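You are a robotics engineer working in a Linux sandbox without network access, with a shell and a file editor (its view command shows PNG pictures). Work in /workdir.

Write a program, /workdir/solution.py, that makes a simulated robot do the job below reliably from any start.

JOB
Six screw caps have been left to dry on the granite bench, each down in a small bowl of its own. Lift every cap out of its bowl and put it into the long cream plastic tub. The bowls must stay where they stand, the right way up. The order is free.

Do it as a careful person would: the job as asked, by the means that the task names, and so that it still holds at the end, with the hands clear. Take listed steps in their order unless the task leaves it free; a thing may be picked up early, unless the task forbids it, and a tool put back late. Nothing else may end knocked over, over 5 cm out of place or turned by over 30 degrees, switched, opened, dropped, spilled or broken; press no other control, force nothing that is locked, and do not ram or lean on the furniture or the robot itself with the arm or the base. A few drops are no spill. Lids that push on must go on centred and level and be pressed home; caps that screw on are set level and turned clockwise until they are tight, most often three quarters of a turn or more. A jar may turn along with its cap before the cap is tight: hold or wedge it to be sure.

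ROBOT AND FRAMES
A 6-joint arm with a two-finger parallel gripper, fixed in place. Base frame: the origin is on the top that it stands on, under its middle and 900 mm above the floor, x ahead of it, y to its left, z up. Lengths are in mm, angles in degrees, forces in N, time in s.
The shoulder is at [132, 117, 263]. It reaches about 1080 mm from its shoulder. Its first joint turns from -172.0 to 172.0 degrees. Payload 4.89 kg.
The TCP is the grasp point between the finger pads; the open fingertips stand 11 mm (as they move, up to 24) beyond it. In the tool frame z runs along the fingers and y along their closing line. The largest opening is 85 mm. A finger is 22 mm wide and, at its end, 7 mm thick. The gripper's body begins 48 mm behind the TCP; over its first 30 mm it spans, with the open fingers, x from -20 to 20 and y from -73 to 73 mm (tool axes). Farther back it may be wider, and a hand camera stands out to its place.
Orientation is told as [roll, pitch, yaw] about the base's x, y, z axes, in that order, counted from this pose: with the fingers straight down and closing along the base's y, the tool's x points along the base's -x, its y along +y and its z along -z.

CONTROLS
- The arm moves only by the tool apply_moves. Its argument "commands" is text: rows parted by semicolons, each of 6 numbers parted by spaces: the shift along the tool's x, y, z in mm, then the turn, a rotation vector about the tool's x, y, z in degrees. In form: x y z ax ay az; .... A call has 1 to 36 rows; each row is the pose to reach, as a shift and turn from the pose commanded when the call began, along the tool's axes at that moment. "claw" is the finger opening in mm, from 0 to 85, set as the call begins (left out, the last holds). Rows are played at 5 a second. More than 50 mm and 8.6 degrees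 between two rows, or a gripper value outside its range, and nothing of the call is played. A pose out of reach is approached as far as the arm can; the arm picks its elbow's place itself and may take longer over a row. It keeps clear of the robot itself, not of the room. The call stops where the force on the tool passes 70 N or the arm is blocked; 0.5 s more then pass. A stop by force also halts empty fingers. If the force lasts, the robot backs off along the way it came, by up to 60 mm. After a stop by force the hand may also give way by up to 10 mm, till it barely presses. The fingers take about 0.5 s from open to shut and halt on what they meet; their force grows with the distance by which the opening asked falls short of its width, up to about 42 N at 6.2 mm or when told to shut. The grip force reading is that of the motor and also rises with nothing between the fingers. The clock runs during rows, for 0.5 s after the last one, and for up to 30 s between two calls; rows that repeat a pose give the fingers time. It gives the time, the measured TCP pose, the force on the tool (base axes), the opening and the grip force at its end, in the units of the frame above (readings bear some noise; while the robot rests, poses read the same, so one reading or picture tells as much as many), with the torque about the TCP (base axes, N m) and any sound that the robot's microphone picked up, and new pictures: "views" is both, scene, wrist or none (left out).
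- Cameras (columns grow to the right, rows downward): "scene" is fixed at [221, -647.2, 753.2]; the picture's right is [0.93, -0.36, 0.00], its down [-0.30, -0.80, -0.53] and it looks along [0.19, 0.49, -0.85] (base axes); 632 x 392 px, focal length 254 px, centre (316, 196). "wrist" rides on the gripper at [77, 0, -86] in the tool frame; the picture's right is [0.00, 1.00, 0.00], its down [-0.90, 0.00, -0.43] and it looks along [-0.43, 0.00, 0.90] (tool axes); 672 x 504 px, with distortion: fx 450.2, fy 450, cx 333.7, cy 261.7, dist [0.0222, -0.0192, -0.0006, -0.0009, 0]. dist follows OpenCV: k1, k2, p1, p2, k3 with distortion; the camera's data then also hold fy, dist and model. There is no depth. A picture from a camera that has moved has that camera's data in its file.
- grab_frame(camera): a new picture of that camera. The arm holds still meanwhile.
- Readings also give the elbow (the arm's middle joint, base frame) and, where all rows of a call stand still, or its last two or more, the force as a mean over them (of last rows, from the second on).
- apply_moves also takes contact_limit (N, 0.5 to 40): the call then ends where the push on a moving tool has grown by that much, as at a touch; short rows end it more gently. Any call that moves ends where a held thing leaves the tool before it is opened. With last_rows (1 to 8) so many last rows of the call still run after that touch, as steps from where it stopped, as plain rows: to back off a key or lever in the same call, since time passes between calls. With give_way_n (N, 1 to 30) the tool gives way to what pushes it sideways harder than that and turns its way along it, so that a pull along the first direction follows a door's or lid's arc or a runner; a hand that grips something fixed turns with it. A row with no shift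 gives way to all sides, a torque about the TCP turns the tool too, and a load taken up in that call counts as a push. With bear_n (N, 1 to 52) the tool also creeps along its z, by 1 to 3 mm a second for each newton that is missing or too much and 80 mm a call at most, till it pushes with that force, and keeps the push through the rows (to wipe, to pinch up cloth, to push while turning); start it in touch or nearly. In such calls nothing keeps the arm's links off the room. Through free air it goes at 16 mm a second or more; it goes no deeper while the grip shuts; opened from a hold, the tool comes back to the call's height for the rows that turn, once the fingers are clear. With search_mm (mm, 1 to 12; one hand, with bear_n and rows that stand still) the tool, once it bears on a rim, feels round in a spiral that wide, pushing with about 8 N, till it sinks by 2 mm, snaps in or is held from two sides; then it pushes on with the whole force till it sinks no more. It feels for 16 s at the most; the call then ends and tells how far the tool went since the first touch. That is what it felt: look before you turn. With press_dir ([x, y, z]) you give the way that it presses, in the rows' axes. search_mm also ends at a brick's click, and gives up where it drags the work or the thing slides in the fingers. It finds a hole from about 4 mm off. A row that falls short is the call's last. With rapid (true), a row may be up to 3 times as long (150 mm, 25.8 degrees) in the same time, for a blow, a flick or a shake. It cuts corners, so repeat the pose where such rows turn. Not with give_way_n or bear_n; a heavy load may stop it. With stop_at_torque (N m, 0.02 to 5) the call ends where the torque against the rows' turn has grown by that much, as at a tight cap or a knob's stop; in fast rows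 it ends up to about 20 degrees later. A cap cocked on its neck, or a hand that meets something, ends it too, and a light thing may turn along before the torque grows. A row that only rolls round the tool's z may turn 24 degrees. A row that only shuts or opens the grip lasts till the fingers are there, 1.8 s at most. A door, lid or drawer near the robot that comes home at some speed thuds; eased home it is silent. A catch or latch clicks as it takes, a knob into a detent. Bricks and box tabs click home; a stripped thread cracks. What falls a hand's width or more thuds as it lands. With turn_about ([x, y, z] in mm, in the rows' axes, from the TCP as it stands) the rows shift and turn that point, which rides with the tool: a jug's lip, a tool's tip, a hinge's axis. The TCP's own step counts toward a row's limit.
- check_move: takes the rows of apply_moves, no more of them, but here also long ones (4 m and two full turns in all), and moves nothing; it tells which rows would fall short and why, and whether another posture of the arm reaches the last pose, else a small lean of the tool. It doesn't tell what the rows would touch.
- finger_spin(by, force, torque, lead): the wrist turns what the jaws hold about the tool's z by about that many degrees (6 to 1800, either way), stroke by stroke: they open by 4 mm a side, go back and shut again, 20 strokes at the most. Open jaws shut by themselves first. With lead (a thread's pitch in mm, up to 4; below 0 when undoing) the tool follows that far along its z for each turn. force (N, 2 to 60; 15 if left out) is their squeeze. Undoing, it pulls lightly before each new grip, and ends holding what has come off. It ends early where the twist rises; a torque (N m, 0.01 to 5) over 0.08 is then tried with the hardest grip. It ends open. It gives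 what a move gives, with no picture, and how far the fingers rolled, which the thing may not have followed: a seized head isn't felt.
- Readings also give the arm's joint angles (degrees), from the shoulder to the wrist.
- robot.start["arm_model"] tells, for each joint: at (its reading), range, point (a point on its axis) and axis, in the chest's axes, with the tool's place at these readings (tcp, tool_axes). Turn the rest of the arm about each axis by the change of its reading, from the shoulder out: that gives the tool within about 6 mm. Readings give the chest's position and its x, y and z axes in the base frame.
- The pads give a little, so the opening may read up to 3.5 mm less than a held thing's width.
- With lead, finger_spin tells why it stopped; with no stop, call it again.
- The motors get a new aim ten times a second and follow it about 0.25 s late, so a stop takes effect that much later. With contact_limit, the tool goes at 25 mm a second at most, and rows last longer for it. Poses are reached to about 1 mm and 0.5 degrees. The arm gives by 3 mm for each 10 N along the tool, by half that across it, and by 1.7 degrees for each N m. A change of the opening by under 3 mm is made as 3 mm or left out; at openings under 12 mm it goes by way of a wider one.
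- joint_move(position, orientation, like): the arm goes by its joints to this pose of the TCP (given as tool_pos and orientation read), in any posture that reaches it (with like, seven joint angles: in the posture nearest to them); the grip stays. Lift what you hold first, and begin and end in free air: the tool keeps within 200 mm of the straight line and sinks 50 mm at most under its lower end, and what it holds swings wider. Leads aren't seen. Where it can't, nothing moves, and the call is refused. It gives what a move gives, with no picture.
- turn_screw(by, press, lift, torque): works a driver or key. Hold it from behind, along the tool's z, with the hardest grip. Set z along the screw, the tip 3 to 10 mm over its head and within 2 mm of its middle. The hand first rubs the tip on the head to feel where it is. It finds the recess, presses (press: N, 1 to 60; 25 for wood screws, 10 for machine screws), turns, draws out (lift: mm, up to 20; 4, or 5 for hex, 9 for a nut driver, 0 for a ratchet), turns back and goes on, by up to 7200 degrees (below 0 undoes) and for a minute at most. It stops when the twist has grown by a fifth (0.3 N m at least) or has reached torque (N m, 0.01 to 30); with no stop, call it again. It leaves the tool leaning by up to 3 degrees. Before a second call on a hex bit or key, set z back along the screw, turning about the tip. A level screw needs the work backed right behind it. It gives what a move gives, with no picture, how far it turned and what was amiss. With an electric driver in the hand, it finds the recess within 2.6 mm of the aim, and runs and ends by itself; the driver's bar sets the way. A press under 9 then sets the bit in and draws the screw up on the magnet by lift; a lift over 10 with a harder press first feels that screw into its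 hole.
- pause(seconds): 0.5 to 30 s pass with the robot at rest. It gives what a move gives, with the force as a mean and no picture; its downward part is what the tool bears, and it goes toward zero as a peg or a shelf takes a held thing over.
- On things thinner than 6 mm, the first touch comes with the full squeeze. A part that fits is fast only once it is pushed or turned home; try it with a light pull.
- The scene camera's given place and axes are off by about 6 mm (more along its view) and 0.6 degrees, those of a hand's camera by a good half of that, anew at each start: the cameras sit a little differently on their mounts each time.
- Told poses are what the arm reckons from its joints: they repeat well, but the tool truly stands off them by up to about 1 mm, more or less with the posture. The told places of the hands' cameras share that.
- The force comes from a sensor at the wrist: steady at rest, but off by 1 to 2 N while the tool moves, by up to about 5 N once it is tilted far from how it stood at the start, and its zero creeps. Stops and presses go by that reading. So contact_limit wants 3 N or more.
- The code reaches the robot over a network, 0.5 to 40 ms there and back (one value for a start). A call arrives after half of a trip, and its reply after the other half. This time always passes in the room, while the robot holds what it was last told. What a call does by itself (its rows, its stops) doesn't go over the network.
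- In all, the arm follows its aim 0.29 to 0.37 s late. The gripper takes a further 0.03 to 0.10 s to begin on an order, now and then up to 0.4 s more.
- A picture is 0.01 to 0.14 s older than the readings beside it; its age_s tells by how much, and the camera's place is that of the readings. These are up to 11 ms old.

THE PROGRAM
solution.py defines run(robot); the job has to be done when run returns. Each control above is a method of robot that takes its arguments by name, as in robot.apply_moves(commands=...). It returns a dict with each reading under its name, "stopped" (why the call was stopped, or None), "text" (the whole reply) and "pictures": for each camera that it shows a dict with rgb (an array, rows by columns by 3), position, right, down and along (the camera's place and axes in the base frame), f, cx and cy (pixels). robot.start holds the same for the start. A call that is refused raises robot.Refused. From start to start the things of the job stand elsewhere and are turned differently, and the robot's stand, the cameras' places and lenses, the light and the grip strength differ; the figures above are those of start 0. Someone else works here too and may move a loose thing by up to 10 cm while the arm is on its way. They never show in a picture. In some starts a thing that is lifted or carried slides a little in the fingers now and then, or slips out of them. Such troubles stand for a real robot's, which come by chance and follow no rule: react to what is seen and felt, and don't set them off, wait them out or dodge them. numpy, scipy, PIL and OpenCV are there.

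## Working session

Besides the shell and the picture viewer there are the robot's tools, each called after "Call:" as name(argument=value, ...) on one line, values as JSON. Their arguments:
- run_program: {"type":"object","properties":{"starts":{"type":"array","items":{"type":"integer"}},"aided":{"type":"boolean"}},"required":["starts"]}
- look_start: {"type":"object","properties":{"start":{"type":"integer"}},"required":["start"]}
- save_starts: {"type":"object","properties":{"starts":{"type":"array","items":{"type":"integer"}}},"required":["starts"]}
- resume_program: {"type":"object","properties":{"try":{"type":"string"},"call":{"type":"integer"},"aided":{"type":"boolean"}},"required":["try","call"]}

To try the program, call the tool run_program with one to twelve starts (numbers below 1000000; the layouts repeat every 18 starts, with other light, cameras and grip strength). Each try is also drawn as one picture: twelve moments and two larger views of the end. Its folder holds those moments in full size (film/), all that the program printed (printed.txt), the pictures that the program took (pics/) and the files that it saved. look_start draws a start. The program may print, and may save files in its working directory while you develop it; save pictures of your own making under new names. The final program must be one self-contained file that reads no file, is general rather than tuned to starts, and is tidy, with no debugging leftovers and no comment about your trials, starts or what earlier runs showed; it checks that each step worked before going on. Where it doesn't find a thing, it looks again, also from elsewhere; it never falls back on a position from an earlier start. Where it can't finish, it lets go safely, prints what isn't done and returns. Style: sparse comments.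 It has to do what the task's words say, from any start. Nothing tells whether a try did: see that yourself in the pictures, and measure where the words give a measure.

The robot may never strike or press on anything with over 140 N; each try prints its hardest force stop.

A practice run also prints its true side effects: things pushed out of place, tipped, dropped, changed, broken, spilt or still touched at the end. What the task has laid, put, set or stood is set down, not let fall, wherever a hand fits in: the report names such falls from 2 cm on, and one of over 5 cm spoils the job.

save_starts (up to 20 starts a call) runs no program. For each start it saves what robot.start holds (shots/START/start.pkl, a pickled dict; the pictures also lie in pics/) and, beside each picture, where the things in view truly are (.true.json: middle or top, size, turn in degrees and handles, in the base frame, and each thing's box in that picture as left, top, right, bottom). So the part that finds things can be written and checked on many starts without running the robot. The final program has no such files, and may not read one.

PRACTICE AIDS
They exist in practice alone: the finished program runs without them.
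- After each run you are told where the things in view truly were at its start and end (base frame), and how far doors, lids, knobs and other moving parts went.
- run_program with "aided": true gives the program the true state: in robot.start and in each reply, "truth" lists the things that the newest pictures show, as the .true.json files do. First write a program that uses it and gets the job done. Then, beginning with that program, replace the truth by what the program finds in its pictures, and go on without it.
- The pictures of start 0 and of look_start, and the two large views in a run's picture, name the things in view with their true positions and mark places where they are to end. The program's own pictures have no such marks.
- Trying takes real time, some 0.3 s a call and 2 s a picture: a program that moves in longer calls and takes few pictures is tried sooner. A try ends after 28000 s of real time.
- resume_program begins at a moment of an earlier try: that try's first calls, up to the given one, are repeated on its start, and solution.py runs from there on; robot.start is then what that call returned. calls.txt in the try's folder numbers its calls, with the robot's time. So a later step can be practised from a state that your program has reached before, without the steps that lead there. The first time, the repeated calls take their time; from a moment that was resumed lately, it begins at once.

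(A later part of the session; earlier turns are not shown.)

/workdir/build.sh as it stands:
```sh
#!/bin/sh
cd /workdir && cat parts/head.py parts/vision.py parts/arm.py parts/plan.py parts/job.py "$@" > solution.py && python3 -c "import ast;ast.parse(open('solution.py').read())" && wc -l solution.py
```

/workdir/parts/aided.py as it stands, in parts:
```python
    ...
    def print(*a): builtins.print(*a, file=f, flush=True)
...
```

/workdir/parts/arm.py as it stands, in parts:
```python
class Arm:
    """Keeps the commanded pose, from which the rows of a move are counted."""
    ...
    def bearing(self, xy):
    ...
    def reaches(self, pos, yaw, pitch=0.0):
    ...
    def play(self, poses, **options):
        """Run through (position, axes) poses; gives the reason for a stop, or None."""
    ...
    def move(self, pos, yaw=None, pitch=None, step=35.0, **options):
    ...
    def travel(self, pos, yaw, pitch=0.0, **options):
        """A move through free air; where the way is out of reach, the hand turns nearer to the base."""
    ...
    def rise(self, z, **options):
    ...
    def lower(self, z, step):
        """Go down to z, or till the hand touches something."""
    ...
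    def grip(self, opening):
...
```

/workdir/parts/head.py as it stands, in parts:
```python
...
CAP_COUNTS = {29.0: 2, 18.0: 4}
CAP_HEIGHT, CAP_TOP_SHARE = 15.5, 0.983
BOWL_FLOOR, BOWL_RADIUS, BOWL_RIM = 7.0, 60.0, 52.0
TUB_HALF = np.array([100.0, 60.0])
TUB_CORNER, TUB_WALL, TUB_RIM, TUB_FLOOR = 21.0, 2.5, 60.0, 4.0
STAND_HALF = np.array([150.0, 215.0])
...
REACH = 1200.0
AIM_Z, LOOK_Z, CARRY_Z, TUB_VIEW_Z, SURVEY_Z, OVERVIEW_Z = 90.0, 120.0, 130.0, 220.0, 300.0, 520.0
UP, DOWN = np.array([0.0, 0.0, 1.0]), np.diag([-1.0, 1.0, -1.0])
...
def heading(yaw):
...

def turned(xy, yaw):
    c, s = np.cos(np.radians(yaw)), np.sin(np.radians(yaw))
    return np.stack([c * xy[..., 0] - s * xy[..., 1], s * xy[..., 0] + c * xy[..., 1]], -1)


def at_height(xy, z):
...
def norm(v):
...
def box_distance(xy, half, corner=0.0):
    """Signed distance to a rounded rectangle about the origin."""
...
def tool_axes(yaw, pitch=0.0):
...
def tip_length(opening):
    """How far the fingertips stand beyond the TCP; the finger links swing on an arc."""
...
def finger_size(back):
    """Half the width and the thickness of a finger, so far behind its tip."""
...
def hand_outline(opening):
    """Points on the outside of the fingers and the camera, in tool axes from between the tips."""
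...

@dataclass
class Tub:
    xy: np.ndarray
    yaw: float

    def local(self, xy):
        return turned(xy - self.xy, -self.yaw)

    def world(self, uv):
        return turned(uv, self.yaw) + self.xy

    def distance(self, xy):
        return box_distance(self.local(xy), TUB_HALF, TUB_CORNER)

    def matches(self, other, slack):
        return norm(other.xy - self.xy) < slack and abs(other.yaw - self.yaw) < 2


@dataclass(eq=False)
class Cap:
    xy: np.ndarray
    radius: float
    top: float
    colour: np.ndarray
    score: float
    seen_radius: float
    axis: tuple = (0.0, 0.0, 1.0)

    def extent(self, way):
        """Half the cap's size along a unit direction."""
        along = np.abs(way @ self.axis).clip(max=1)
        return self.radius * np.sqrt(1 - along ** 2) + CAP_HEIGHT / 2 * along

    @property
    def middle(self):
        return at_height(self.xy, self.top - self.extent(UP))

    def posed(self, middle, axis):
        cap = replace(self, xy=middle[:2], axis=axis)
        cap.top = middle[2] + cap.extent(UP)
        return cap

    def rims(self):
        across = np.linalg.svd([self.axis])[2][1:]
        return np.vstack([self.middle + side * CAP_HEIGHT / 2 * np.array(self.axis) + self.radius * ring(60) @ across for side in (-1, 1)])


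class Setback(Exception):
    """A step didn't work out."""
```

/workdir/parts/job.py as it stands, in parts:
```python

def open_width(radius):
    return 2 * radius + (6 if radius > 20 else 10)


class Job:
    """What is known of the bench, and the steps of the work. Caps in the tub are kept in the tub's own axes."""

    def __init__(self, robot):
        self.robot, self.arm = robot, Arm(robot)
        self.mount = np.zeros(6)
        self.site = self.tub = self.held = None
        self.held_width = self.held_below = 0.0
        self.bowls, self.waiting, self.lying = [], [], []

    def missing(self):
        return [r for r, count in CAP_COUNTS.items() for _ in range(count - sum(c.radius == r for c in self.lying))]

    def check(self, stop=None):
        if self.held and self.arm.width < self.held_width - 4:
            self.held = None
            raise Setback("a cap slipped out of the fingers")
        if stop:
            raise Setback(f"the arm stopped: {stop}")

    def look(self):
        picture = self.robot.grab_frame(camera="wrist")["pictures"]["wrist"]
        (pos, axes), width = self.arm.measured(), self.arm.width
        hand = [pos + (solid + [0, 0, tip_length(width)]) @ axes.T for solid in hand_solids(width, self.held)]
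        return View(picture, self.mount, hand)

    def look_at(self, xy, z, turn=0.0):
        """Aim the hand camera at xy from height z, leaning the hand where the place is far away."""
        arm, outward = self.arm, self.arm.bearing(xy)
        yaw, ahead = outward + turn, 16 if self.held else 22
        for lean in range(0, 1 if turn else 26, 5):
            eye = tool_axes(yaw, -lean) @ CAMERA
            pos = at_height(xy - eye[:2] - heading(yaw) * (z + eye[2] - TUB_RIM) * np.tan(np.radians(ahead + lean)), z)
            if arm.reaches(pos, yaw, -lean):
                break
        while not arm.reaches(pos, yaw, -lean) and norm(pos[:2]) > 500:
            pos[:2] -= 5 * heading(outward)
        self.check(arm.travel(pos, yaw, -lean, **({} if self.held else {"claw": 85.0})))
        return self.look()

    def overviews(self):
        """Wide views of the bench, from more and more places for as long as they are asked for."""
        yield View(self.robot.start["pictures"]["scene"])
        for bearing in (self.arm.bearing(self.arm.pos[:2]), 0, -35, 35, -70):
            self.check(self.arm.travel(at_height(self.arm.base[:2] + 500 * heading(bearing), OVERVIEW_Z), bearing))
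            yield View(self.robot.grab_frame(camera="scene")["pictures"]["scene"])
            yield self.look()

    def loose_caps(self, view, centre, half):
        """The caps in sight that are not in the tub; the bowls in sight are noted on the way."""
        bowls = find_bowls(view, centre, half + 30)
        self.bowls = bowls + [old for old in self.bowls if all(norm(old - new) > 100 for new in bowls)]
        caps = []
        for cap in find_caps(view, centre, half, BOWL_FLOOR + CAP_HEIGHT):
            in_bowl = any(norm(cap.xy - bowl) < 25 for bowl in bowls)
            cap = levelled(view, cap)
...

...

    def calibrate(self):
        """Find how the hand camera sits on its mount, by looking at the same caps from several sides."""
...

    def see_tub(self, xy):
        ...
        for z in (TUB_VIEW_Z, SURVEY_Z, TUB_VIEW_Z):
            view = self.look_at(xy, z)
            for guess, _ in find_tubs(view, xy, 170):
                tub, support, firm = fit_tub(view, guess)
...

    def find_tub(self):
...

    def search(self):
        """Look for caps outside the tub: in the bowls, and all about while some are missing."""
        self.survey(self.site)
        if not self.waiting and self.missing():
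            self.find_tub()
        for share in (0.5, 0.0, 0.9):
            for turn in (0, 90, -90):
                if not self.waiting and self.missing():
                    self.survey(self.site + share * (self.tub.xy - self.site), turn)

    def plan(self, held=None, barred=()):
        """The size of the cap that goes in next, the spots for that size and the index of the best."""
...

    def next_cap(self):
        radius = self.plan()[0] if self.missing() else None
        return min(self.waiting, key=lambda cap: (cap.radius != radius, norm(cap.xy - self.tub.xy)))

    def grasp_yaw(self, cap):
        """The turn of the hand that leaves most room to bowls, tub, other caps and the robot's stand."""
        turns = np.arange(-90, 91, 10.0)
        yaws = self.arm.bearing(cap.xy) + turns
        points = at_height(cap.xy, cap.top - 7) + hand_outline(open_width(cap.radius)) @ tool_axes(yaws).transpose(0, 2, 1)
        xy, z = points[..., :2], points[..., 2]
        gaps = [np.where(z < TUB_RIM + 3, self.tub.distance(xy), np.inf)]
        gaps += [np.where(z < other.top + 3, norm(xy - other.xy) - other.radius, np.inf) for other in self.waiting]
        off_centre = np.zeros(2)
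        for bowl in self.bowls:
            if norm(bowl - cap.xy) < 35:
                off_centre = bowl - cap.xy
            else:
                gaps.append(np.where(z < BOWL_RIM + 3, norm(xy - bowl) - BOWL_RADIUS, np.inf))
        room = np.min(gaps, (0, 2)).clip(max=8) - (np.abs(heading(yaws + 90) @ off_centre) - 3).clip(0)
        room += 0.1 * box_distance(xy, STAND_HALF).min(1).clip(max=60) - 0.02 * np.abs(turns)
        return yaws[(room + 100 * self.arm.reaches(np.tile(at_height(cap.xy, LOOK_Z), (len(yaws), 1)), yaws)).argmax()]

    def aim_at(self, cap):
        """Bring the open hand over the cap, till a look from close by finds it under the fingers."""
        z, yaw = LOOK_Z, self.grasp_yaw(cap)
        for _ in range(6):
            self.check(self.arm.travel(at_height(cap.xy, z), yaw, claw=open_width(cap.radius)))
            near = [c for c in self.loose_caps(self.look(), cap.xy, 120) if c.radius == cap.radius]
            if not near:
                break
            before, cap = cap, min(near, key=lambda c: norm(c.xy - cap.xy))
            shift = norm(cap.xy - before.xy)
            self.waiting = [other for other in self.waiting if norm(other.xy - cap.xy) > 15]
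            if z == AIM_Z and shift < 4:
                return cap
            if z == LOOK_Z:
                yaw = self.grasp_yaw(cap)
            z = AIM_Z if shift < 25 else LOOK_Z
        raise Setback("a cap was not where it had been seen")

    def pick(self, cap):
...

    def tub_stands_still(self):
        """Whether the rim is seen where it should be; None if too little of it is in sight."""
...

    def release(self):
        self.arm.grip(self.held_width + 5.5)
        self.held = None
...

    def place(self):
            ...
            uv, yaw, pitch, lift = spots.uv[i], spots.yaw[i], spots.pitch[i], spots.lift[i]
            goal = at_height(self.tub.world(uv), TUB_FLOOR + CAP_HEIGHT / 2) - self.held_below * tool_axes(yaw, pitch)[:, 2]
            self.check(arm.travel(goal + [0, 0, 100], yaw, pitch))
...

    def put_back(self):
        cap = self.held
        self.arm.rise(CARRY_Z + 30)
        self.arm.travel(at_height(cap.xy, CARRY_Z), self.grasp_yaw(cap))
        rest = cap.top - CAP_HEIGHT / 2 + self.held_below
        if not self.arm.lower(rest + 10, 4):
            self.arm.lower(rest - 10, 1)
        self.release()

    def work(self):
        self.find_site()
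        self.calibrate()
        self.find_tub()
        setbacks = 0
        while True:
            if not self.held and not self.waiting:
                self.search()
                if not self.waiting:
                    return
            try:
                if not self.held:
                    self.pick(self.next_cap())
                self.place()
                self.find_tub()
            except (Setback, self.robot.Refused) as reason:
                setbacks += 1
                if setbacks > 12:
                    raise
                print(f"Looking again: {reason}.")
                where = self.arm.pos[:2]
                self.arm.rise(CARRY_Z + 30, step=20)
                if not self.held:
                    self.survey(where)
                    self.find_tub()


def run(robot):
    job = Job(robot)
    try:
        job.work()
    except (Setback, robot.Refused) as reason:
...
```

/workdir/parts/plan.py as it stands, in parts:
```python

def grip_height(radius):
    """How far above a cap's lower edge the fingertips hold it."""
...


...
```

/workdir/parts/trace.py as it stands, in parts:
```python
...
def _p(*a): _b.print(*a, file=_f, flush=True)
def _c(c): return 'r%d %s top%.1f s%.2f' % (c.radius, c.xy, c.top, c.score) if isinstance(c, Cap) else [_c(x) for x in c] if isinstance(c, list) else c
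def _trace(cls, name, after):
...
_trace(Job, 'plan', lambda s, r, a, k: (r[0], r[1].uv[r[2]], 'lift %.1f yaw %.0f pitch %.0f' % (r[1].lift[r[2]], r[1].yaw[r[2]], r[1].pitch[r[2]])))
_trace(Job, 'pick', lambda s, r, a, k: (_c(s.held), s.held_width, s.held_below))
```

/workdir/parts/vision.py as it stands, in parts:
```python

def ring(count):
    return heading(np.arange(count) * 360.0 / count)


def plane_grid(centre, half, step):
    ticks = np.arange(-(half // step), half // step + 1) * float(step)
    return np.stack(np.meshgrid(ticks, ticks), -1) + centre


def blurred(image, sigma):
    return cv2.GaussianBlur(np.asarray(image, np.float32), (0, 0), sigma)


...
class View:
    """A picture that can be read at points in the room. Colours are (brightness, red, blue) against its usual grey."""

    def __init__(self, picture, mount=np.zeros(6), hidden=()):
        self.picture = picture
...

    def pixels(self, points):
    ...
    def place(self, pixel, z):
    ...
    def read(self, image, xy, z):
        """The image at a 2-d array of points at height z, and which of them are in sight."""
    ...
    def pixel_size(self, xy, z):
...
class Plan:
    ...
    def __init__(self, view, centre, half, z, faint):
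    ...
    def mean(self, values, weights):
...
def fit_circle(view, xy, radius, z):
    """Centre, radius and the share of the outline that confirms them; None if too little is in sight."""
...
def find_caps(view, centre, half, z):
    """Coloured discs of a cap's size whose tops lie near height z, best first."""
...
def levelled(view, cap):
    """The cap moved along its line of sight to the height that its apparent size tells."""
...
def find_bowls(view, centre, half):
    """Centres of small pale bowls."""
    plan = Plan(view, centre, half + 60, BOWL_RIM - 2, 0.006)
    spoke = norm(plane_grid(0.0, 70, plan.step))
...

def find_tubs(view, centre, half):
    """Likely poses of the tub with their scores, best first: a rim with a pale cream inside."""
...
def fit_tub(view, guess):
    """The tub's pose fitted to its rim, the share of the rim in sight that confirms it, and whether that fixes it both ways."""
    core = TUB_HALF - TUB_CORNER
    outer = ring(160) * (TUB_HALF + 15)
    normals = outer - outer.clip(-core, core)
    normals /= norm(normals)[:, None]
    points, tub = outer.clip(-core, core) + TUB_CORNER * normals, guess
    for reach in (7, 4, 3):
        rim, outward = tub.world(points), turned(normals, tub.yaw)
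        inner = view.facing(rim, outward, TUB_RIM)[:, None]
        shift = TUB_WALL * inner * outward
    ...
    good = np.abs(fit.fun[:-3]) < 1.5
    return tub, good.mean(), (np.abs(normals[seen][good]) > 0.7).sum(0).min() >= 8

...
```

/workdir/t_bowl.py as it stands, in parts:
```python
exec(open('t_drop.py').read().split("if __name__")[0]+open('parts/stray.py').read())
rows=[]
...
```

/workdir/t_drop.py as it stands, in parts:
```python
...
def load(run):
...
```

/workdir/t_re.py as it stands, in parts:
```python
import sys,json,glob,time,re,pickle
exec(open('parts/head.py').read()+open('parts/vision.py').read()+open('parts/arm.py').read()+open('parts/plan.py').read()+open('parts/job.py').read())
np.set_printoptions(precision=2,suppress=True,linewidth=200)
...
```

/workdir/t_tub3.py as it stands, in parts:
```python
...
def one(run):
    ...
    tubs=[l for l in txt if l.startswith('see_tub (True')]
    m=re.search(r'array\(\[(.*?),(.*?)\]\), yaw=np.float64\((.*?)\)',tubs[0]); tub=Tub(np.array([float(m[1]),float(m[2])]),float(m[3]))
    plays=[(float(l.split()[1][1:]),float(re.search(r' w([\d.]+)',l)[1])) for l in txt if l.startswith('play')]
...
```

```bash
cd /workdir && python3 - <<'E'
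s=open('parts/head.py').read()
s=s.replace('''    axis: tuple = (0.0, 0.0, 1.0)
''','''    axis: tuple = (0.0, 0.0, 1.0)
    stray: bool = False
''')
s=s.replace('''    def posed(self''','''    @property
    def shoulder(self):
        """The height at which fingers coming from above begin to hold it."""
        return self.middle[2] + CAP_HEIGHT / 2 * abs(self.axis[2]) + 3 * norm(self.axis[:2])

    def posed(self''')
s=s.replace('''    def matches(self''','''    def rim(self):
        """Points round the rim and their outward normals."""
        core = TUB_HALF - TUB_CORNER
        outer = ring(160) * (TUB_HALF + 15)
        normals = outer - outer.clip(-core, core)
        normals /= norm(normals)[:, None]
        return self.world(outer.clip(-core, core) + TUB_CORNER * normals), turned(normals, self.yaw)

    def matches(self''')
s=s.replace('''@dataclass(eq=False)
class Cap:''','''@dataclass
class Bowl:
    xy: np.ndarray
    radius: float

    def wall(self):
        heights = np.linspace(0.1, 1, 16)
        spreads = np.interp(heights, [0.1, 0.35, 0.65, 1], [0.55, 0.72, 0.88, 1])
        return np.vstack([at_height(self.xy + self.radius * s * ring(120), self.radius * BOWL_SHAPE * h) for h, s in zip(heights, spreads)])


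@dataclass(eq=False)
class Cap:''')
s=s.replace("BOWL_FLOOR, BOWL_RADIUS, BOWL_RIM = 7.0, 60.0, 52.0","BOWL_RADII, BOWL_FLOOR, BOWL_RIM, BOWL_SHAPE = (55.0, 60.0), 7.0, 50.0, 0.87")
s=s.replace('''def turned(xy''','''def ring(count):
    return heading(np.arange(count) * 360.0 / count)


def plane_grid(centre, half, step):
    ticks = np.arange(-(half // step), half // step + 1) * float(step)
    return np.stack(np.meshgrid(ticks, ticks), -1) + centre


def turned(xy''')
open('parts/head.py','w').write(s)

s=open('parts/vision.py').read()
s=s[s.index('\n\ndef blurred'):]
s=s.replace("BOWL_RIM - 2, 0.006","BOWL_RIM, 0.006")
s=s.replace('''    core = TUB_HALF - TUB_CORNER
    outer = ring(160) * (TUB_HALF + 15)
    normals = outer - outer.clip(-core, core)
    normals /= norm(normals)[:, None]
    points, tub = outer.clip(-core, core) + TUB_CORNER * normals, guess
    for reach in (7, 4, 3):
        rim, outward = tub.world(points), turned(normals, tub.yaw)
''','''    tub = guess
    for reach in (7, 4, 3):
        rim, outward = tub.rim()
''')
s=s.replace("(np.abs(normals[seen][good]) > 0.7)","(np.abs(turned(outward, -tub.yaw)[seen][good]) > 0.7)")
s=s.replace('''def find_tubs(''','''def fit_bowl(view, xy):
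    """The bowl near xy as its rim shows it; None if the rim isn't clear."""
    fits = [(fit, radius) for radius in BOWL_RADII for fit in [fit_circle(view, xy, radius, BOWL_SHAPE * radius)] if fit]
    fits = [(fit[2], Bowl(fit[0], radius)) for fit, radius in fits if fit[2] > 0.7 and abs(fit[1] - radius) < 2]
    return max(fits, key=lambda fit: fit[0])[1] if fits else None


def find_tubs(''')
open('parts/vision.py','w').write(s)

s=open('parts/stray.py').read()
s='''

def tinted(colours, colour):
    """Which of the colours are this one, lit or shaded."""
    strength = norm(colour[1:])
    along, across = (colours[..., 1:] @ way / strength for way in (colour[1:], turned(colour[1:], 90)))
    return (along > np.clip(0.42 * strength, 0.13, 0.3)) & (np.abs(across) < 0.05 + 0.27 * along)


def find_patches(view, cap):
    """Patches that have a cap's colour and might be it: the cap as it would lie there, and the outline in pixels."""
    mask = blurred(tinted(view.colours, cap.colour) * view.clear, 1.0) > 0.45
    patches = []
    for contour in cv2.findContours(mask.astype(np.uint8), cv2.RETR_EXTERNAL, cv2.CHAIN_APPROX_SIMPLE)[0]:
        hull = cv2.convexHull(contour)[:, 0]
        xy = view.place((hull.min(0) + hull.max(0)) / 2, cap.middle[2])
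        if 0.15 < cv2.contourArea(hull) * (view.pixel_size(xy, cap.middle[2]) / cap.radius) ** 2 / np.pi < 2.5:
            patches.append((replace(cap, xy=xy, stray=True), hull))
    return patches


def fit_pose(cap, sightings):
    """The cap posed so as to fill its outlines in several views, parts of which may be hidden. Its score tells how well."""
    ways = ring(24).T

    def posed(v):
        return cap.posed(v[:3], Rotation.from_rotvec([v[3], v[4], 0]).apply(UP))

    def residuals(v):
        model = posed(v)
        rims, lean = model.rims(), norm(model.axis[:2])
        gaps = np.concatenate([((outline @ ways).max(0) - (view.pixels(rims) @ ways).max(0)) * view.pixel_size(v[:2], v[2])
                               for view, outline in sightings]) - v[5]
        misses = np.where(gaps > 0, np.sqrt(0.25 + np.abs(gaps)) - 0.5, -np.sqrt(np.log1p(gaps ** 2) / 2))
        return np.r_[misses, 3 * min(rims[:, 2].min(), 0), 3 * np.tanh(3 * lean) * model.axis[2], 2 * v[5]]

    leans = [np.zeros(2)] + [tilt * way for tilt in (0.6, 1.4) for way in ring(6)]
    fits = [least_squares(residuals, [*cap.middle, *lean, 0], x_scale=[1, 1, 3, 0.1, 0.1, 0.5], max_nfev=25) for lean in leans]
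    fit = min(fits, key=lambda fit: fit.cost)
    return replace(posed(fit.x), score=np.mean(np.abs(fit.fun[:-3]) < 0.6))
'''
open('parts/stray.py','w').write(s)

s=open('parts/plan.py').read()
s='''

@dataclass
class Grasp:
    xy: np.ndarray
    yaw: float
    width: float
    opening: float
    room: float


def finger_room(points, tips, yaw, width, opening):
    """How far the points stay from upright fingers that close from an opening to a width."""
    x, y = np.abs(turned(points[:, :2] - tips[:2], -yaw)).T
    back = points[:, 2] - tips[2]
    side, thick = finger_size(back)
    return np.max([x - side, y - thick - opening / 2, width / 2 - 1 - y, -back], 0).min(initial=20)


def plan_grasp(arm, cap, points):
    """The grip from above that is square to the cap and leaves the hand most room."""
    options = []
    for turn in range(-90, 91, 5):
        yaw = arm.bearing(cap.xy) + turn
        closing = at_height(heading(yaw + 90), 0.0)
        width, along = 2 * cap.extent(closing), min(abs(closing @ cap.axis), 1)
        to_stand = box_distance(cap.xy + (hand_outline(width) @ tool_axes(yaw).T)[:, :2], STAND_HALF).min()
        cost = np.interp(min(along, np.sqrt(1 - along ** 2)), [0.2, 0.4, 0.7], [0, 6, 40]) + 0.03 * abs(turn)
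        cost += 100 * (not arm.reaches(at_height(cap.xy, LOOK_Z), yaw)) - 0.1 * min(to_stand, 60)
        for aside in (0, -4, 4, -7, 7):
            for slack in (10, 6) if width < 50 else (6,):
                xy = cap.xy + aside * heading(yaw)
                room = finger_room(points, at_height(xy, cap.shoulder - 6), yaw, width, width + slack)
                extra = np.interp(room, [-20, 0, 3, 8], [90, 6, 2, 0]) + 0.5 * abs(aside) - 0.5 * slack
                options.append((cost + extra, Grasp(xy, yaw, width, width + slack, room)))
    return min(options, key=lambda option: option[0])[1]


def headroom(cap, places, points):
    """How far the points overhead would stay from the cap if it were lifted at these places."""
    ways = ring(24)
    above = points[points[:, 2] > cap.middle[2] + 8, :2]
    return np.array([((above - xy) @ ways.T - cap.extent(at_height(ways, 0.0))).max(1).min(initial=20) for xy in places])
'''+s
open('parts/plan.py','w').write(s)
E
cat > t_pose.py <<'E'
exec(open('t_drop.py').read().split("if __name__")[0]+open('parts/stray.py').read())
from multiprocessing import Pool
import types
def one(run):
    d=load(run); out=[]; res=[]
    for l in d['log']:
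        t=l['known'][l['name']]; c=np.array(t['centre']); cap=Cap(c[:2]+[4,-3],l['cap'][1],22,l['cap'][2],1,1)
        s=[]; bowls=[]
        for v in [d['first']]+l['views']:
            for b in find_bowls(v,c[:2],200):
                f=fit_bowl(v,b); others=[o for o in bowls if norm(o.xy-b)>100]
                if f or len(others)==len(bowls): bowls=others+[f or Bowl(b,60.)]
        for v in l['views']:
            p=[p for p in find_patches(v,cap) if norm(p[0].xy-cap.xy)<25]
            if p: s.append((v,min(p,key=lambda p:norm(p[0].xy-cap.xy))[1]))
        if len(s)<2: out.append(l['name'][:3]+' NONE %d/%d'%(len(s),len(l['views']))); res.append(None); continue
        t0=time.time(); f=fit_pose(cap,s); tilt=np.degrees(np.arccos(abs(f.axis[2]))); tt=t.get('tilt',0); tt=min(tt,180-tt); e=f.middle-c
        out.append('%s %.1f %+.1f t%d/%d s%.2f'%(l['name'][:3],norm(e[:2]),e[2],tilt,tt,f.score)); res.append(dict(name=l['name'][:3],radius=f.radius,middle=f.middle,axis=f.axis,bowls=[(b.xy,b.radius) for b in bowls],tub=d['tub']))
    return run,run[-3:]+' '+' | '.join(out)+' %.1fs'%(time.time()-t0),res
R=Pool(2).map(one,sorted(glob.glob('runs/01[12]_*')))
for r in R: print(r[1])
pickle.dump({r[0]:r[2] for r in R},open('v/poses.pkl','wb'))
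E
cat > t_grasp.py <<'E'
exec(open('t_re.py').read()+open('parts/stray.py').read())
import types
arm=Arm(types.SimpleNamespace(start=pickle.load(open('shots/0/start.pkl','rb'))))
for run,res in pickle.load(open('v/poses.pkl','rb')).items():
    out=[]
    for r in res:
        if not r: continue
        cap=Cap(r['middle'][:2],r['radius'],0,None,1,1).posed(r['middle'],r['axis']); tub=Tub(*r['tub'])
        P=np.vstack([Bowl(*b).wall() for b in r['bowls']]+[at_height(tub.rim()[0],z) for z in range(10,61,10)]); P=P[norm(P[:,:2]-cap.xy)<100]
        t0=time.time(); g=plan_grasp(arm,cap,P); pl=plane_grid(cap.xy,24,3).reshape(-1,2); h=headroom(cap,pl,P); i=(norm(pl-cap.xy)-8*h.clip(max=1.5)).argmin()
        out.append('%s R%.1f w%d a%d out%d/%d'%(r['name'],g.room,g.width,norm(g.xy-cap.xy),norm(pl[i]-cap.xy),h[i]))
    print(run[-3:],' | '.join(out),'%.1fs'%(time.time()-t0))
E
OMP_NUM_THREADS=1 python3 t_pose.py && python3 t_grasp.py
```

```text
301 hon 1.0 +2.2 t47/45 s0.99 | fab 1.9 +0.4 t2/0 s0.65 | pea 0.4 +3.3 t7/0 s0.99 | swe 0.8 +3.5 t87/89 s0.88 | str 1.2 +2.4 t9/0 s0.99 | str 0.3 +0.3 t4/0 s0.93 0.6s
302 fab 0.6 +2.5 t0/0 s0.96 | soy 0.9 +0.7 t12/18 s0.92 | str 0.3 +0.5 t1/0 s0.98 | pea 1.0 +0.7 t1/20 s0.61 | hon 0.5 +1.6 t0/11 s0.70 | swe 0.3 +2.1 t2/0 s0.95 | swe 0.5 +1.6 t6/10 s0.90 0.7s
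303 soy 0.6 +1.3 t0/0 s0.99 | pea 0.5 -0.3 t0/0 s0.94 | fab 0.5 +0.2 t38/34 s0.90 | hon 0.7 +2.3 t6/0 s0.94 | hon 0.4 +2.3 t2/0 s0.95 | hon 1.3 -2.4 t5/31 s0.80 | str 0.5 +2.1 t3/0 s0.75 | swe 0.9 +0.5 t0/0 s1.00 0.5s
304 fab 0.9 +2.4 t6/0 s0.69 | soy 0.6 +3.0 t2/0 s0.92 | fab 0.8 +2.5 t1/0 s0.88 | hon 0.2 +1.5 t19/23 s0.96 | str 0.3 +0.5 t3/0 s0.95 | pea 0.5 +1.9 t1/0 s0.97 | swe 6.4 +10.5 t54/37 s0.26 | pea 0.8 +2.0 t21/15 s0.88 0.6s
306 soy 1.2 +0.3 t1/0 s0.93 | fab 1.1 +4.0 t9/0 s0.79 | fab 1.1 +2.0 t5/0 s0.84 | swe 1.2 +2.2 t1/0 s1.00 | hon 0.7 +1.0 t1/0 s1.00 | pea 1.9 +1.0 t83/80 s0.70 | str 0.3 -0.3 t0/0 s1.00 0.6s
307 soy 0.5 +3.8 t3/0 s0.94 | fab 0.8 +3.2 t6/0 s0.70 | hon 1.1 +3.1 t88/89 s0.67 | soy 0.3 +0.0 t47/42 s0.90 | pea 0.3 -0.0 t13/15 s0.78 | swe 0.5 +2.2 t89/89 s0.82 | str 0.5 +2.7 t4/0 s0.95 0.6s
309 fab 0.6 +1.0 t4/0 s0.97 | soy 1.0 -0.2 t0/0 s0.92 | pea 0.1 -0.3 t0/0 s0.76 | hon 0.9 +0.3 t39/40 s0.97 | swe 0.5 +1.3 t1/0 s0.86 | swe 0.4 +0.9 t87/90 s0.83 | str NONE 0/1 0.8s
311 soy 0.9 +1.1 t0/0 s0.99 | fab 1.0 +2.5 t3/0 s0.96 | hon 1.5 +4.3 t9/0 s0.78 | str 1.2 +2.7 t3/0 s0.94 | swe 0.8 +2.4 t1/0 s0.90 | pea 0.9 -0.8 t0/0 s0.98 0.5s
313 soy 0.9 +3.8 t3/0 s0.91 | fab 1.0 +2.0 t1/0 s0.91 | hon 1.3 +0.8 t49/48 s0.97 | pea 1.4 -0.3 t2/0 s0.91 | swe 2.1 +3.6 t36/24 s0.59 | str 1.3 +1.5 t89/90 s0.83 0.6s
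301 hon R4.6 w36 a0 out0/18 | fab R4.5 w36 a0 out6/2 | pea R-3.9 w59 a0 out13/2 | swe R2.9 w36 a7 out6/2 | str R1.8 w58 a0 out0/16 | str R10.1 w58 a0 out0/20 0.0s
302 fab R7.5 w36 a0 out0/3 | soy R2.1 w36 a0 out0/10 | str R20.0 w58 a0 out0/20 | pea R2.1 w58 a7 out15/1 | hon R3.6 w36 a0 out0/17 | swe R2.6 w36 a0 out0/19 | swe R5.0 w37 a0 out0/15 0.1s
303 soy R12.1 w36 a0 out0/19 | pea R6.2 w58 a0 out0/6 | fab R13.2 w38 a0 out0/20 | hon R3.7 w36 a0 out0/20 | hon R3.1 w36 a0 out0/18 | hon R20.0 w36 a0 out0/20 | str R-0.3 w58 a7 out12/3 | swe R20.0 w36 a0 out0/20 0.0s
304 fab R4.7 w37 a0 out0/20 | soy R8.5 w36 a0 out0/6 | fab R4.1 w36 a3 out8/1 | hon R9.6 w38 a0 out0/20 | str R10.2 w58 a0 out0/20 | pea R1.7 w58 a0 out0/18 | swe R2.3 w38 a0 out3/1 | pea R0.4 w59 a0 out0/6 0.1s
306 soy R10.7 w36 a0 out0/10 | fab R3.4 w36 a0 out0/19 | fab R8.8 w36 a0 out0/13 | swe R3.6 w36 a0 out0/18 | hon R20.0 w36 a0 out0/20 | pea R-0.2 w42 a7 out8/1 | str R20.0 w58 a0 out0/20 0.0s
307 soy R4.6 w36 a0 out0/19 | fab R7.7 w37 a0 out0/10 | hon R4.2 w19 a0 out0/18 | soy R4.9 w36 a4 out0/20 | pea R0.2 w59 a0 out0/4 | swe R3.4 w17 a0 out0/19 | str R-1.8 w58 a0 out3/2 0.1s
309 fab R20.0 w36 a0 out0/20 | soy R7.8 w36 a0 out0/7 | pea R8.4 w58 a0 out6/1 | hon R20.0 w38 a0 out0/20 | swe R3.4 w36 a0 out0/19 | swe R-0.4 w36 a0 out3/2 0.1s
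311 soy R20.0 w36 a0 out0/20 | fab R20.0 w36 a0 out0/20 | hon R0.6 w37 a7 out18/2 | str R-1.6 w58 a0 out4/1 | swe R8.5 w36 a0 out0/20 | pea R20.0 w58 a0 out0/20 0.0s
313 soy R3.3 w36 a0 out0/18 | fab R10.8 w36 a0 out0/14 | hon R5.3 w36 a0 out0/20 | pea R14.8 w58 a0 out0/17 | swe R2.2 w38 a0 out0/11 | str R-1.9 w60 a0 out3/2 0.1s
```

```bash
cd /workdir && python3 - <<'E'
s=open('parts/head.py').read()
s=s.replace("AIM_Z, LOOK_Z, CARRY_Z, TUB_VIEW_Z, SURVEY_Z, OVERVIEW_Z = 90.0, 120.0, 130.0, 220.0, 300.0, 520.0","AIM_Z, LOOK_Z, CARRY_Z, CLEAR_Z, TUB_VIEW_Z, SURVEY_Z, OVERVIEW_Z = 90.0, 120.0, 130.0, 155.0, 220.0, 300.0, 520.0")
open('parts/head.py','w').write(s)
s=open('parts/plan.py').read()
a=s.index('def headroom'); b=s.index('def grip_height')
s=s[:a]+'''def way_out(cap, points):
    """The shortest level shift that leaves nothing above the cap."""
    ways, shifts = ring(24), plane_grid(0.0, 24, 3).reshape(-1, 2)
    above = points[points[:, 2] > cap.middle[2] + 8, :2] - cap.xy
    room = [((above - shift) @ ways.T - cap.extent(at_height(ways, 0.0))).max(1).min(initial=1.5) for shift in shifts]
    return shifts[np.argmin(norm(shifts) - 8 * np.array(room))]


'''+s[b:]
s=s.replace("    room: float\n","").replace("width + slack, room)))","width + slack)))")
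open('parts/plan.py','w').write(s.rstrip()+'\n')

s=open('parts/job.py').read()
def sub(a,b,new):
    global s
    i=s.index(a); j=s.index(b,i); s=s[:i]+new+s[j:]
sub('def open_width','class Job','')
sub('    def __init__','    def look(self)','''    def __init__(self, robot):
        self.robot, self.arm = robot, Arm(robot)
        self.mount = np.zeros(6)
        self.site = self.tub = self.held = self.held_offset = self.shut_to = None
        self.bowls, self.known, self.waiting, self.lying, self.tried = [], [], [], [], []
        self.first_views = [View(robot.start["pictures"]["scene"])]

    def missing(self):
        return [r for r, count in CAP_COUNTS.items() for _ in range(count - sum(c.radius == r for c in self.lying))]

    def lost(self):
        """The caps seen at first that have no match among those waiting or in the tub."""
        present = self.waiting + self.lying
        unlike = [norm(np.tanh(a.colour) - np.tanh(b.colour)) + abs(a.radius - b.radius) for a in self.known for b in present]
        matched = linear_sum_assignment(np.reshape(unlike, (len(self.known), len(present))))[0]
        return [cap for i, cap in enumerate(self.known) if i not in matched]

    def tries(self, cap):
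        return sum(norm(cap.xy - xy) < 25 for xy in self.tried)

    def check(self, stop=None):
        if self.held and self.arm.width < self.shut_to + 3:
            self.held = None
            raise Setback("a cap slipped out of the fingers")
        if stop:
            raise Setback(f"the arm stopped: {stop}")

''')
s=s.replace("def look_at(self, xy, z, turn=0.0):","def look_at(self, xy, z, turn=0.0, ahead=22.0):").replace("yaw, ahead = outward + turn, 16 if self.held else 22","yaw = outward + turn")
s=s.replace('''        yield View(self.robot.start["pictures"]["scene"])
''','''        yield self.first_views[0]
''')
sub('    def loose_caps','    def calibrate','''    def note_bowls(self, view, centre, half):
        for xy in find_bowls(view, centre, half):
            bowl, others = fit_bowl(view, xy), [old for old in self.bowls if norm(old.xy - xy) > 100]
            if bowl or len(others) == len(self.bowls):
                self.bowls = others + [bowl or Bowl(xy, max(BOWL_RADII))]

    def is_new(self, cap):
        """Whether this is something else than a thing of its colour that stood there from the start."""
        if any(norm(cap.xy - first.xy) < 95 for first in self.known):
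            return True
        patches = [view.read(view.colours, plane_grid(cap.xy, 18, 3), 25.0) for view in self.first_views]
        return all(np.mean(tinted(colours, cap.colour) & seen) < 0.12 for colours, seen in patches)

    def loose_caps(self, view, centre, half):
        """The caps in sight that lie flat outside the tub; the bowls in sight are noted on the way."""
        self.note_bowls(view, centre, half + 30)
        caps = []
        for cap in find_caps(view, centre, half, BOWL_FLOOR + CAP_HEIGHT):
            in_bowl = any(norm(cap.xy - bowl.xy) < 25 for bowl in self.bowls)
            cap = levelled(view, cap)
            strayed = self.tub and cap.score > 0.8 and cap.top > 9 and cap.radius in self.missing() and self.is_new(cap)
            if (in_bowl and cap.score > 0.7 or strayed) and not (self.tub and self.tub.distance(cap.xy) < 0):
                caps.append(cap)
        return caps

    def survey(self, xy, turn=0.0):
        """Look down on xy and add to the waiting caps: lost ones by their colour, any others by their shape."""
        view = self.look_at(xy, SURVEY_Z, turn)
        for cap in self.lost():
            present = self.waiting + [replace(c, xy=self.tub.world(c.xy)) for c in self.lying]
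            patches = [patch for patch, _ in find_patches(view, cap)
                       if norm(patch.xy - xy) < 350 and self.tries(patch) < 4 and self.is_new(patch)
                       and not any(norm(patch.xy - c.xy) < 12 and tinted(c.colour, cap.colour) for c in present)]
            self.waiting += sorted(patches, key=lambda patch: norm(patch.xy - xy) + 200 * self.tries(patch))[:1]
        for cap in self.loose_caps(view, xy, 350):
            if self.tries(cap) < 4 and all(norm(old.xy - cap.xy) > 25 for old in self.waiting):
                self.waiting.append(cap)
        return view

    def find_site(self):
        """Find the group of bowls and the caps in them."""
        for view in self.overviews():
            bowls = np.reshape(find_bowls(view, np.zeros(2), REACH), (-1, 2))
            groups = sorted((bowls[norm(bowls - bowl) < 220] for bowl in bowls), key=len)
            if not groups or len(groups[-1]) < 4:
                continue
            self.site = groups[-1].mean(0)
            self.check(self.arm.move(at_height(self.site, SURVEY_Z)))
            for turn in (0, 0, 60, -60):
                view = self.survey(self.site, turn)
                if self.waiting:
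                    self.site = np.mean([cap.xy for cap in self.waiting], 0)
                if len(self.waiting) >= len(self.missing()):
                    self.first_views.append(view)
                    break
            if self.waiting:
                self.known = list(self.waiting)
                return
        raise Setback("no bowls with caps were found")

''')
s=s.replace("view = self.look_at(xy, z)\n","view = self.look_at(xy, z, ahead=16 if self.held else 22)\n")
sub('    def search','    def plan(','''    def search(self):
        """Look for caps outside the tub: in the bowls, and all about while some are missing."""
        self.survey(self.site)
        for turn in (0, 90, -90):
            for share in (0.5, 0.0, 1.0):
                if not self.waiting and self.missing():
                    self.survey(self.site + share * (self.tub.xy - self.site), turn)

''')
sub('    def next_cap','    def tub_stands_still','''    def next_cap(self):
        radius = self.plan()[0] if self.missing() else None
        return min(self.waiting, key=lambda c: (self.tries(c) > 1, not c.stray, c.radius != radius, norm(c.xy - self.tub.xy)))

    def obstacles(self, cap):
        """Points on the bowls, the tub and the other caps about a cap."""
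        points = np.vstack([at_height(self.tub.rim()[0], z) for z in np.linspace(10, TUB_RIM, 6)] +
                           [bowl.wall() for bowl in self.bowls] + [other.rims() for other in self.waiting])
        return points[norm(points[:, :2] - cap.xy) < 100]

    def aim_at(self, cap):
        """Bring the open hand over a cap that lies flat, till a look from close by finds it under the fingers."""
        z = LOOK_Z
        for _ in range(6):
            grasp = plan_grasp(self.arm, cap, self.obstacles(cap))
            self.check(self.arm.travel(at_height(cap.xy, z), grasp.yaw, claw=grasp.opening))
            near = [c for c in self.loose_caps(self.look(), cap.xy, 120) if c.radius == cap.radius]
            if not near:
                break
            before, cap = cap, min(near, key=lambda c: norm(c.xy - cap.xy))
            shift = norm(cap.xy - before.xy)
            self.waiting = [other for other in self.waiting if norm(other.xy - cap.xy) > 15 or other.radius != cap.radius]
            if z == AIM_Z and shift < 4:
                return cap
            z = AIM_Z if shift < 25 else LOOK_Z
        raise Setback("a cap was not where it had been seen")

    def locate(self, cap):
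        """Measure from three sides how a stray cap lies."""
        sightings = []
        for turn in (0, -85, 85):
            view = self.look_at(cap.xy, CLEAR_Z, turn, ahead=17)
            self.note_bowls(view, cap.xy, 150)
            patches = sorted(find_patches(view, cap), key=lambda patch: norm(patch[0].xy - cap.xy))
            if patches and norm(patches[0][0].xy - cap.xy) < 45:
                cap = patches[0][0]
                sightings.append((view, patches[0][1]))
        if len(sightings) > 1:
            cap = fit_pose(cap, sightings)
            if cap.score > 0.45:
                return cap
        raise Setback("a stray cap could not be made out")

    def pick(self, cap):
        arm = self.arm
        points = self.obstacles(cap)
        grasp = plan_grasp(arm, cap, points)
        self.check(arm.travel(at_height(grasp.xy, max(AIM_Z, cap.top + 45, cap.stray * LOOK_Z)), grasp.yaw, claw=grasp.opening))
        tips = tip_length(grasp.opening)
        touch = (arm.lower(cap.top + tips + 6, 5) or
                 arm.lower(cap.shoulder - (10 if cap.stray else 8.5) + tip_length(grasp.width), 1))
        if touch:
            if arm.pos[2] - tips > cap.shoulder - 2:
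                raise Setback("the fingers met something above the cap")
            arm.rise(arm.pos[2] + 0.5)
        narrowest = 2 * cap.radius if grasp.width > 2 * cap.radius - 2 else CAP_HEIGHT
        self.shut_to = narrowest - 8
        arm.grip(self.shut_to)
        if not narrowest - 4 < arm.width < grasp.width + 4:
            arm.grip(grasp.opening)
            raise Setback("the fingers didn't close on the cap")
        self.held, self.held_offset = cap, (cap.middle - arm.pos) @ arm.axes
        shift = way_out(cap, points)
        if shift.any():
            self.check(arm.move(arm.pos + at_height(shift, 1.0), step=3))
        self.check(arm.rise(max(CARRY_Z, self.held_offset[2] + cap.radius + 80), step=20))

''')
s=s.replace("self.arm.grip(self.held_width + 5.5)","self.arm.grip(self.arm.width + 5.5)")
s=s.replace("goal = at_height(self.tub.world(uv), TUB_FLOOR + CAP_HEIGHT / 2) - self.held_below * tool_axes(yaw, pitch)[:, 2]","goal = at_height(self.tub.world(uv), TUB_FLOOR + cap.extent(UP)) - tool_axes(yaw, pitch) @ self.held_offset")
s=s.replace("for _ in range(6):\n            _, spots","for _ in range(5):\n            _, spots")
s=s[:s.index('    def put_back')]+'''    def put_back(self):
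        """Set the held cap down in the nearest empty bowl."""
        arm, cap = self.arm, self.held
        bowl = min(self.bowls, key=lambda b: (any(norm(b.xy - c.xy) < 40 for c in self.waiting), norm(b.xy - cap.xy)))
        yaw = arm.bearing(bowl.xy)
        goal = at_height(bowl.xy, BOWL_FLOOR + cap.extent(UP)) - tool_axes(yaw) @ self.held_offset
        arm.travel(at_height(goal[:2], CLEAR_Z), yaw)
        if not arm.lower(goal[2] + 10, 4):
            arm.lower(goal[2] - 10, 1)
        self.release()

    def move_cap(self):
        cap = self.next_cap()
        self.waiting.remove(cap)
        self.tried.append(cap.xy)
        cap = self.locate(cap) if cap.stray else self.aim_at(cap)
        if self.tub.distance(cap.xy) < -10 and cap.middle[2] < TUB_RIM - 10:
            self.lying.append(replace(cap, xy=self.tub.local(cap.xy)))
        else:
            self.pick(cap)
            self.place()
            self.find_tub()

    def draw_back(self):
        self.arm.rise(CLEAR_Z, step=20)
        if self.held:
            self.put_back()

    def work(self):
        self.find_site()
        self.calibrate()
        self.find_tub()
        trouble = None
        for _ in range(20):
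            try:
                if trouble is not None:
                    self.draw_back()
                    self.find_tub()
                    self.survey(trouble)
                    trouble = None
                if not self.waiting:
                    self.search()
                if not self.waiting:
                    return
                self.move_cap()
            except (Setback, self.robot.Refused) as reason:
                print(f"Looking again: {reason}.")
                trouble = self.arm.pos[:2] if trouble is None else trouble
        raise Setback("too many attempts failed")


def run(robot):
    job = Job(robot)
    try:
        job.work()
    except (Setback, robot.Refused) as reason:
        print(f"Giving up: {reason}.")
        job.draw_back()
    left = max(len(job.missing()), len(job.waiting))
    print(f"Not done: {left} of the six caps are not in the tub." if left else "All six caps are in the tub.")
'''
open('parts/job.py','w').write(s)

s=open('parts/trace.py').read()
s=s.replace("_trace(Job, 'pick', lambda s, r, a, k: (_c(s.held), s.held_width, s.held_below))","""_trace(Job, 'pick', lambda s, r, a, k: (_c(s.held), s.arm.width, s.held_offset))
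_trace(Job, 'locate', lambda s, r, a, k: (_c(r), r.middle, 'tilt %.0f' % np.degrees(np.arccos(abs(r.axis[2])))))
_trace(Job, 'survey', lambda s, r, a, k: (_c(s.waiting), [c.stray for c in s.waiting], len(s.bowls)))
_pg, _wo = plan_grasp, way_out
def plan_grasp(arm, cap, points):
    g = _pg(arm, cap, points)
    _p('grasp', g, 'turn %.0f aside %.0f room %.1f' % (g.yaw - arm.bearing(cap.xy), norm(g.xy - cap.xy), finger_room(points, at_height(g.xy, cap.shoulder - 6), g.yaw, g.width, g.opening))); return g
def way_out(cap, points):
    s = _wo(cap, points); _p('way_out', s); return s""")
open('parts/trace.py','w').write(s)
E
sed -i 's#parts/vision.py parts/arm.py#parts/vision.py parts/stray.py parts/arm.py#' build.sh
sed -i "s#+open('parts/arm.py')#+open('parts/stray.py').read()+open('parts/arm.py')#" t_re.py
cat > parts/slips.py <<'E'


# harness: lets go of some caps on the way, as a slip would
_place = Job.place
def _slipping(self):
    if not hasattr(self, 'rng'):
        self.rng = np.random.default_rng(int(self.robot.start['pictures']['scene']['f'] * 1000)); self.dropped = []
    cap, arm = self.held, self.arm
    if len(self.dropped) < 4 and not cap.stray and self.rng.random() < 0.8:
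        self.dropped.append(cap)
        p = cap.xy + self.rng.uniform(0.05, 0.6) * (self.tub.xy + self.rng.uniform(-50, 50, 2) - cap.xy)
        arm.travel(at_height(p, CARRY_Z), arm.bearing(p) + self.rng.uniform(-40, 40))
        arm.play([(arm.pos + at_height(15 * i * heading(arm.bearing(p)), 0), arm.axes) for i in (1, 2, 2)], claw=85.0); self.held = None
        _p('DROP', _c(cap), p)
        raise Setback('dropped')
    return _place(self)
Job.place = _slipping
E
./build.sh parts/trace.py parts/slips.py && python3 -m pyflakes solution.py 2>&1 | head
```

```text
1058 solution.py
python3.13: No module named pyflakes
```

Call:
run_program(starts=[307], aided=true)

```text
start 307: the program ran to its end; ended at 609 s after 257 calls; force stops 0; side effects: none; picture: runs/013_start307/film.png
truly, at the start (base frame, mm): strawberry jam jar lid middle [380.0, 45.0, 15.0], turned 0.0 degrees; food tub middle [847.0, -80.0, 30.0], turned 3.0 degrees; peanut butter jar lid middle [520.0, 45.0, 15.0], turned 0.0 degrees; sweetener bottle cap middle [380.0, -90.0, 15.0], turned 0.0 degrees; honey bottle cap middle [520.0, -90.0, 15.0], turned 0.0 degrees; soy sauce bottle cap middle [660.0, -90.0, 15.0], turned 0.0 degrees; fabric softener bottle cap middle [660.0, 45.0, 15.0], turned 0.0 degrees; bowl middle [520.0, -90.0, 24.0], turned 0.0 degrees; bowl middle [380.0, -90.0, 24.0], turned 0.0 degrees; bowl middle [470.0, -240.0, 27.0], turned 0.0 degrees; bowl middle [520.0, 45.0, 26.0], turned 0.0 degrees; bowl middle [380.0, 45.0, 26.0], turned 0.0 degrees; bowl middle [660.0, -90.0, 26.0], turned 0.0 degrees; potato ricer ram middle [480.0, -450.0, 241.0], slid to -0.0 (shut 0.0, open 83.0); boiled potato middle [653.0, -226.0, 25.0], turned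 3.0 degrees; bowl middle [660.0, 45.0, 26.0], turned 0.0 degrees
truly, at the end (base frame, mm): strawberry jam jar lid middle [877.0, -98.0, 12.0], turned -79.0 degrees; food tub middle [847.0, -80.0, 30.0], turned 3.0 degrees; peanut butter jar lid middle [877.0, -97.0, 27.0], turned 151.0 degrees; sweetener bottle cap middle [814.0, -49.0, 12.0], turned -77.0 degrees; honey bottle cap middle [776.0, -85.0, 12.0], turned -125.0 degrees; soy sauce bottle cap middle [882.0, -45.0, 12.0], turned 71.0 degrees; fabric softener bottle cap middle [814.0, -113.0, 12.0], turned 74.0 degrees; bowl middle [520.0, 45.0, 26.0], turned 0.0 degrees; bowl middle [520.0, -90.0, 24.0], turned 0.0 degrees; bowl middle [380.0, 45.0, 26.0], turned 0.0 degrees; bowl middle [380.0, -90.0, 24.0], turned 0.0 degrees; bowl middle [660.0, 45.0, 26.0], turned 0.0 degrees; bowl middle [660.0, -90.0, 26.0], turned 0.0 degrees; bowl middle [470.0, -240.0, 27.0], turned 0.0 degrees; boiled potato middle [653.0, -226.0, 25.0], turned 3.0 degrees; glass middle [270.0, -270.0, 55.0], turned 0.0 degrees
truly, parts that move: potato ricer ram slides from 0 (shut) to 83 (open) mm: -0 at the start, -0 to -0 on the way, -0 at the end
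Looking again: dropped.
Looking again: dropped.
Looking again: dropped.
Looking again: a stray cap could not be made out.
Looking again: dropped.
Looking again: a stray cap could not be made out.
Looking again: a cap was not where it had been seen.
All six caps are in the tub.
```

```bash
cd /workdir && grep -v "^play\|^tub_st\|^plan\|^see_tub\|^loose" runs/013_start307/dbg.txt | sed 's/np.float64//g;s/array//g;s/Grasp(.*opening=[^)]*))*//' | cut -c1-220 | awk '!/^grasp/ || 1' | uniq
```

```text
survey (['r18 [385.5 -88.4] top22.5 s0.97', 'r29 [523.5  46. ] top22.5 s0.96', 'r18 [524.4 -87.9] top22.5 s0.91', 'r18 [667.1  48.2] top16.8 s0.89', 'r18 [663.6 -87.3] top22.5 s0.88', 'r29 [385.2  45.6] top22.5 s0.84'], 
calibrate [-3.3 -3.3 -1.7 -0.  -0.1 -0.2]
grasp  turn 0 aside 0 room 5.0
way_out [0. 0.]
pick ('r18 [660.6 -90.3] top22.5 s0.97', 35.5, ([ 0. , -0.4, 22.7]))
DROP r18 [660.6 -90.3] top22.5 s0.97 [685.6 -93.3]
survey (['r18 [385.5 -88.4] top22.5 s0.97', 'r29 [523.5  46. ] top22.5 s0.96', 'r18 [524.4 -87.9] top22.5 s0.91', 'r18 [667.1  48.2] top16.8 s0.89', 'r29 [385.2  45.6] top22.5 s0.84', 'r18 [652.9 -85.1] top22.5 s0.88'], 
locate ('r18 [652.2 -85.7] top27.8 s0.93', ([652.2, -85.7,  18.7]), 'tilt 4')
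grasp  turn -5 aside 0 room 4.0
way_out [0. 0.]
pick ('r18 [652.2 -85.7] top27.8 s0.93', 35.5, ([ 0. , -0. , 21.4]))
grasp  turn 0 aside 0 room 0.2
grasp  turn 0 aside 0 room 5.0
way_out [0. 0.]
pick ('r18 [660.7  44.6] top22.5 s0.94', 35.2, ([-0. , -0. , 22.7]))
DROP r18 [660.7  44.6] top22.5 s0.94 [691.8  27.5]
survey (['r18 [385.5 -88.4] top22.5 s0.97', 'r29 [523.5  46. ] top22.5 s0.96', 'r18 [524.4 -87.9] top22.5 s0.91', 'r29 [385.2  45.6] top22.5 s0.84', 'r18 [659.3  45.5] top16.8 s0.89'], [False, False, False, False, True],
locate ('r18 [653.3  43.7] top25.7 s0.61', ([653.3,  43.7,  16.1]), 'tilt 6')
grasp  turn 0 aside 0 room 3.5
way_out [0. 0.]
pick ('r18 [653.3  43.7] top25.7 s0.61', 35.2, ([ 0. , -0.1, 21.4]))
grasp  turn 0 aside 0 room 3.1
grasp  turn 0 aside 0 room 3.8
way_out [0. 0.]
pick ('r18 [520.5 -90.4] top22.5 s0.96', 35.5, ([ 0.1, -0.1, 22.9]))
DROP r18 [520.5 -90.4] top22.5 s0.96 [556.3 -90.4]
survey (['r18 [385.5 -88.4] top22.5 s0.97', 'r29 [523.5  46. ] top22.5 s0.96', 'r29 [385.2  45.6] top22.5 s0.84', 'r18 [511.9 -85.9] top22.5 s0.91', 'r18 [518.1  19. ] top16.8 s0.89'], [False, False, False, True, True], 
locate ('r18 [511.1 -85.6] top29.8 s0.96', ([511.1, -85.6,  20.1]), 'tilt 6')
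grasp  turn 0 aside 0 room 3.0
way_out [0. 0.]
pick ('r18 [511.1 -85.6] top29.8 s0.96', 34.7, ([-0.1,  0.1, 21.7]))
locate RAISED Setback('a stray cap could not be made out')
survey (['r18 [385.5 -88.4] top22.5 s0.97', 'r29 [523.5  46. ] top22.5 s0.96', 'r29 [385.2  45.6] top22.5 s0.84', 'r18 [373.8 -93.6] top16.8 s0.89'], [False, False, False, True], 7)
locate ('r18 [380.1 -89.8] top30.7 s0.57', ([380.1, -89.8,  21.1]), 'tilt 6')
grasp  turn 0 aside 0 room 0.6
way_out [0. 0.]
pick ('r18 [380.1 -89.8] top30.7 s0.57', 35.5, ([ 0. , -0.1, 21.6]))
grasp  turn 10 aside 0 room 1.2
grasp  turn -5 aside 0 room 1.9
way_out [0. 0.]
pick ('r29 [520.2  44.9] top22.5 s0.98', 57.3, ([ 0.1, -0. , 19.3]))
DROP r29 [520.2  44.9] top22.5 s0.98 [631.    7.6]
survey (['r18 [385.5 -88.4] top22.5 s0.97', 'r29 [385.2  45.6] top22.5 s0.84', 'r29 [879.7 -44.4] top22.5 s0.96', 'r29 [659.4  44.2] top22.5 s0.93'], [False, False, True, False], 7)
locate RAISED Setback('a stray cap could not be made out')
survey (['r18 [385.5 -88.4] top22.5 s0.97', 'r29 [385.2  45.6] top22.5 s0.84', 'r29 [659.4  44.2] top22.5 s0.93'], [False, False, False], 7)
grasp  turn 15 aside 0 room 0.2
grasp  turn -5 aside 0 room 1.9
grasp  turn 0 aside 0 room 1.9
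way_out [0. 0.]
pick ('r29 [380.2  45.1] top22.5 s0.91', 57.6, ([ 0.2, -0.1, 19.2]))
grasp  turn 5 aside 0 room 3.1
survey (['r29 [659.4  44.2] top22.5 s0.93'], [False], 7)
grasp  turn 5 aside 0 room 1.9
grasp  turn 0 aside 0 room 1.7
grasp  turn 5 aside 0 room 1.8
way_out [0. 0.]
pick ('r29 [659.5  44. ] top22.5 s0.99', 57.6, ([-0.1,  0. , 19.3]))
survey (['r18 [ 826.6 -117.3] top16.8 s0.89'], [True], 7)
locate ('r18 [ 815.7 -111.6] top38.7 s0.50', ([ 815.7, -111.6,   19.3]), 'tilt 76')
survey ([], [], 7)
```

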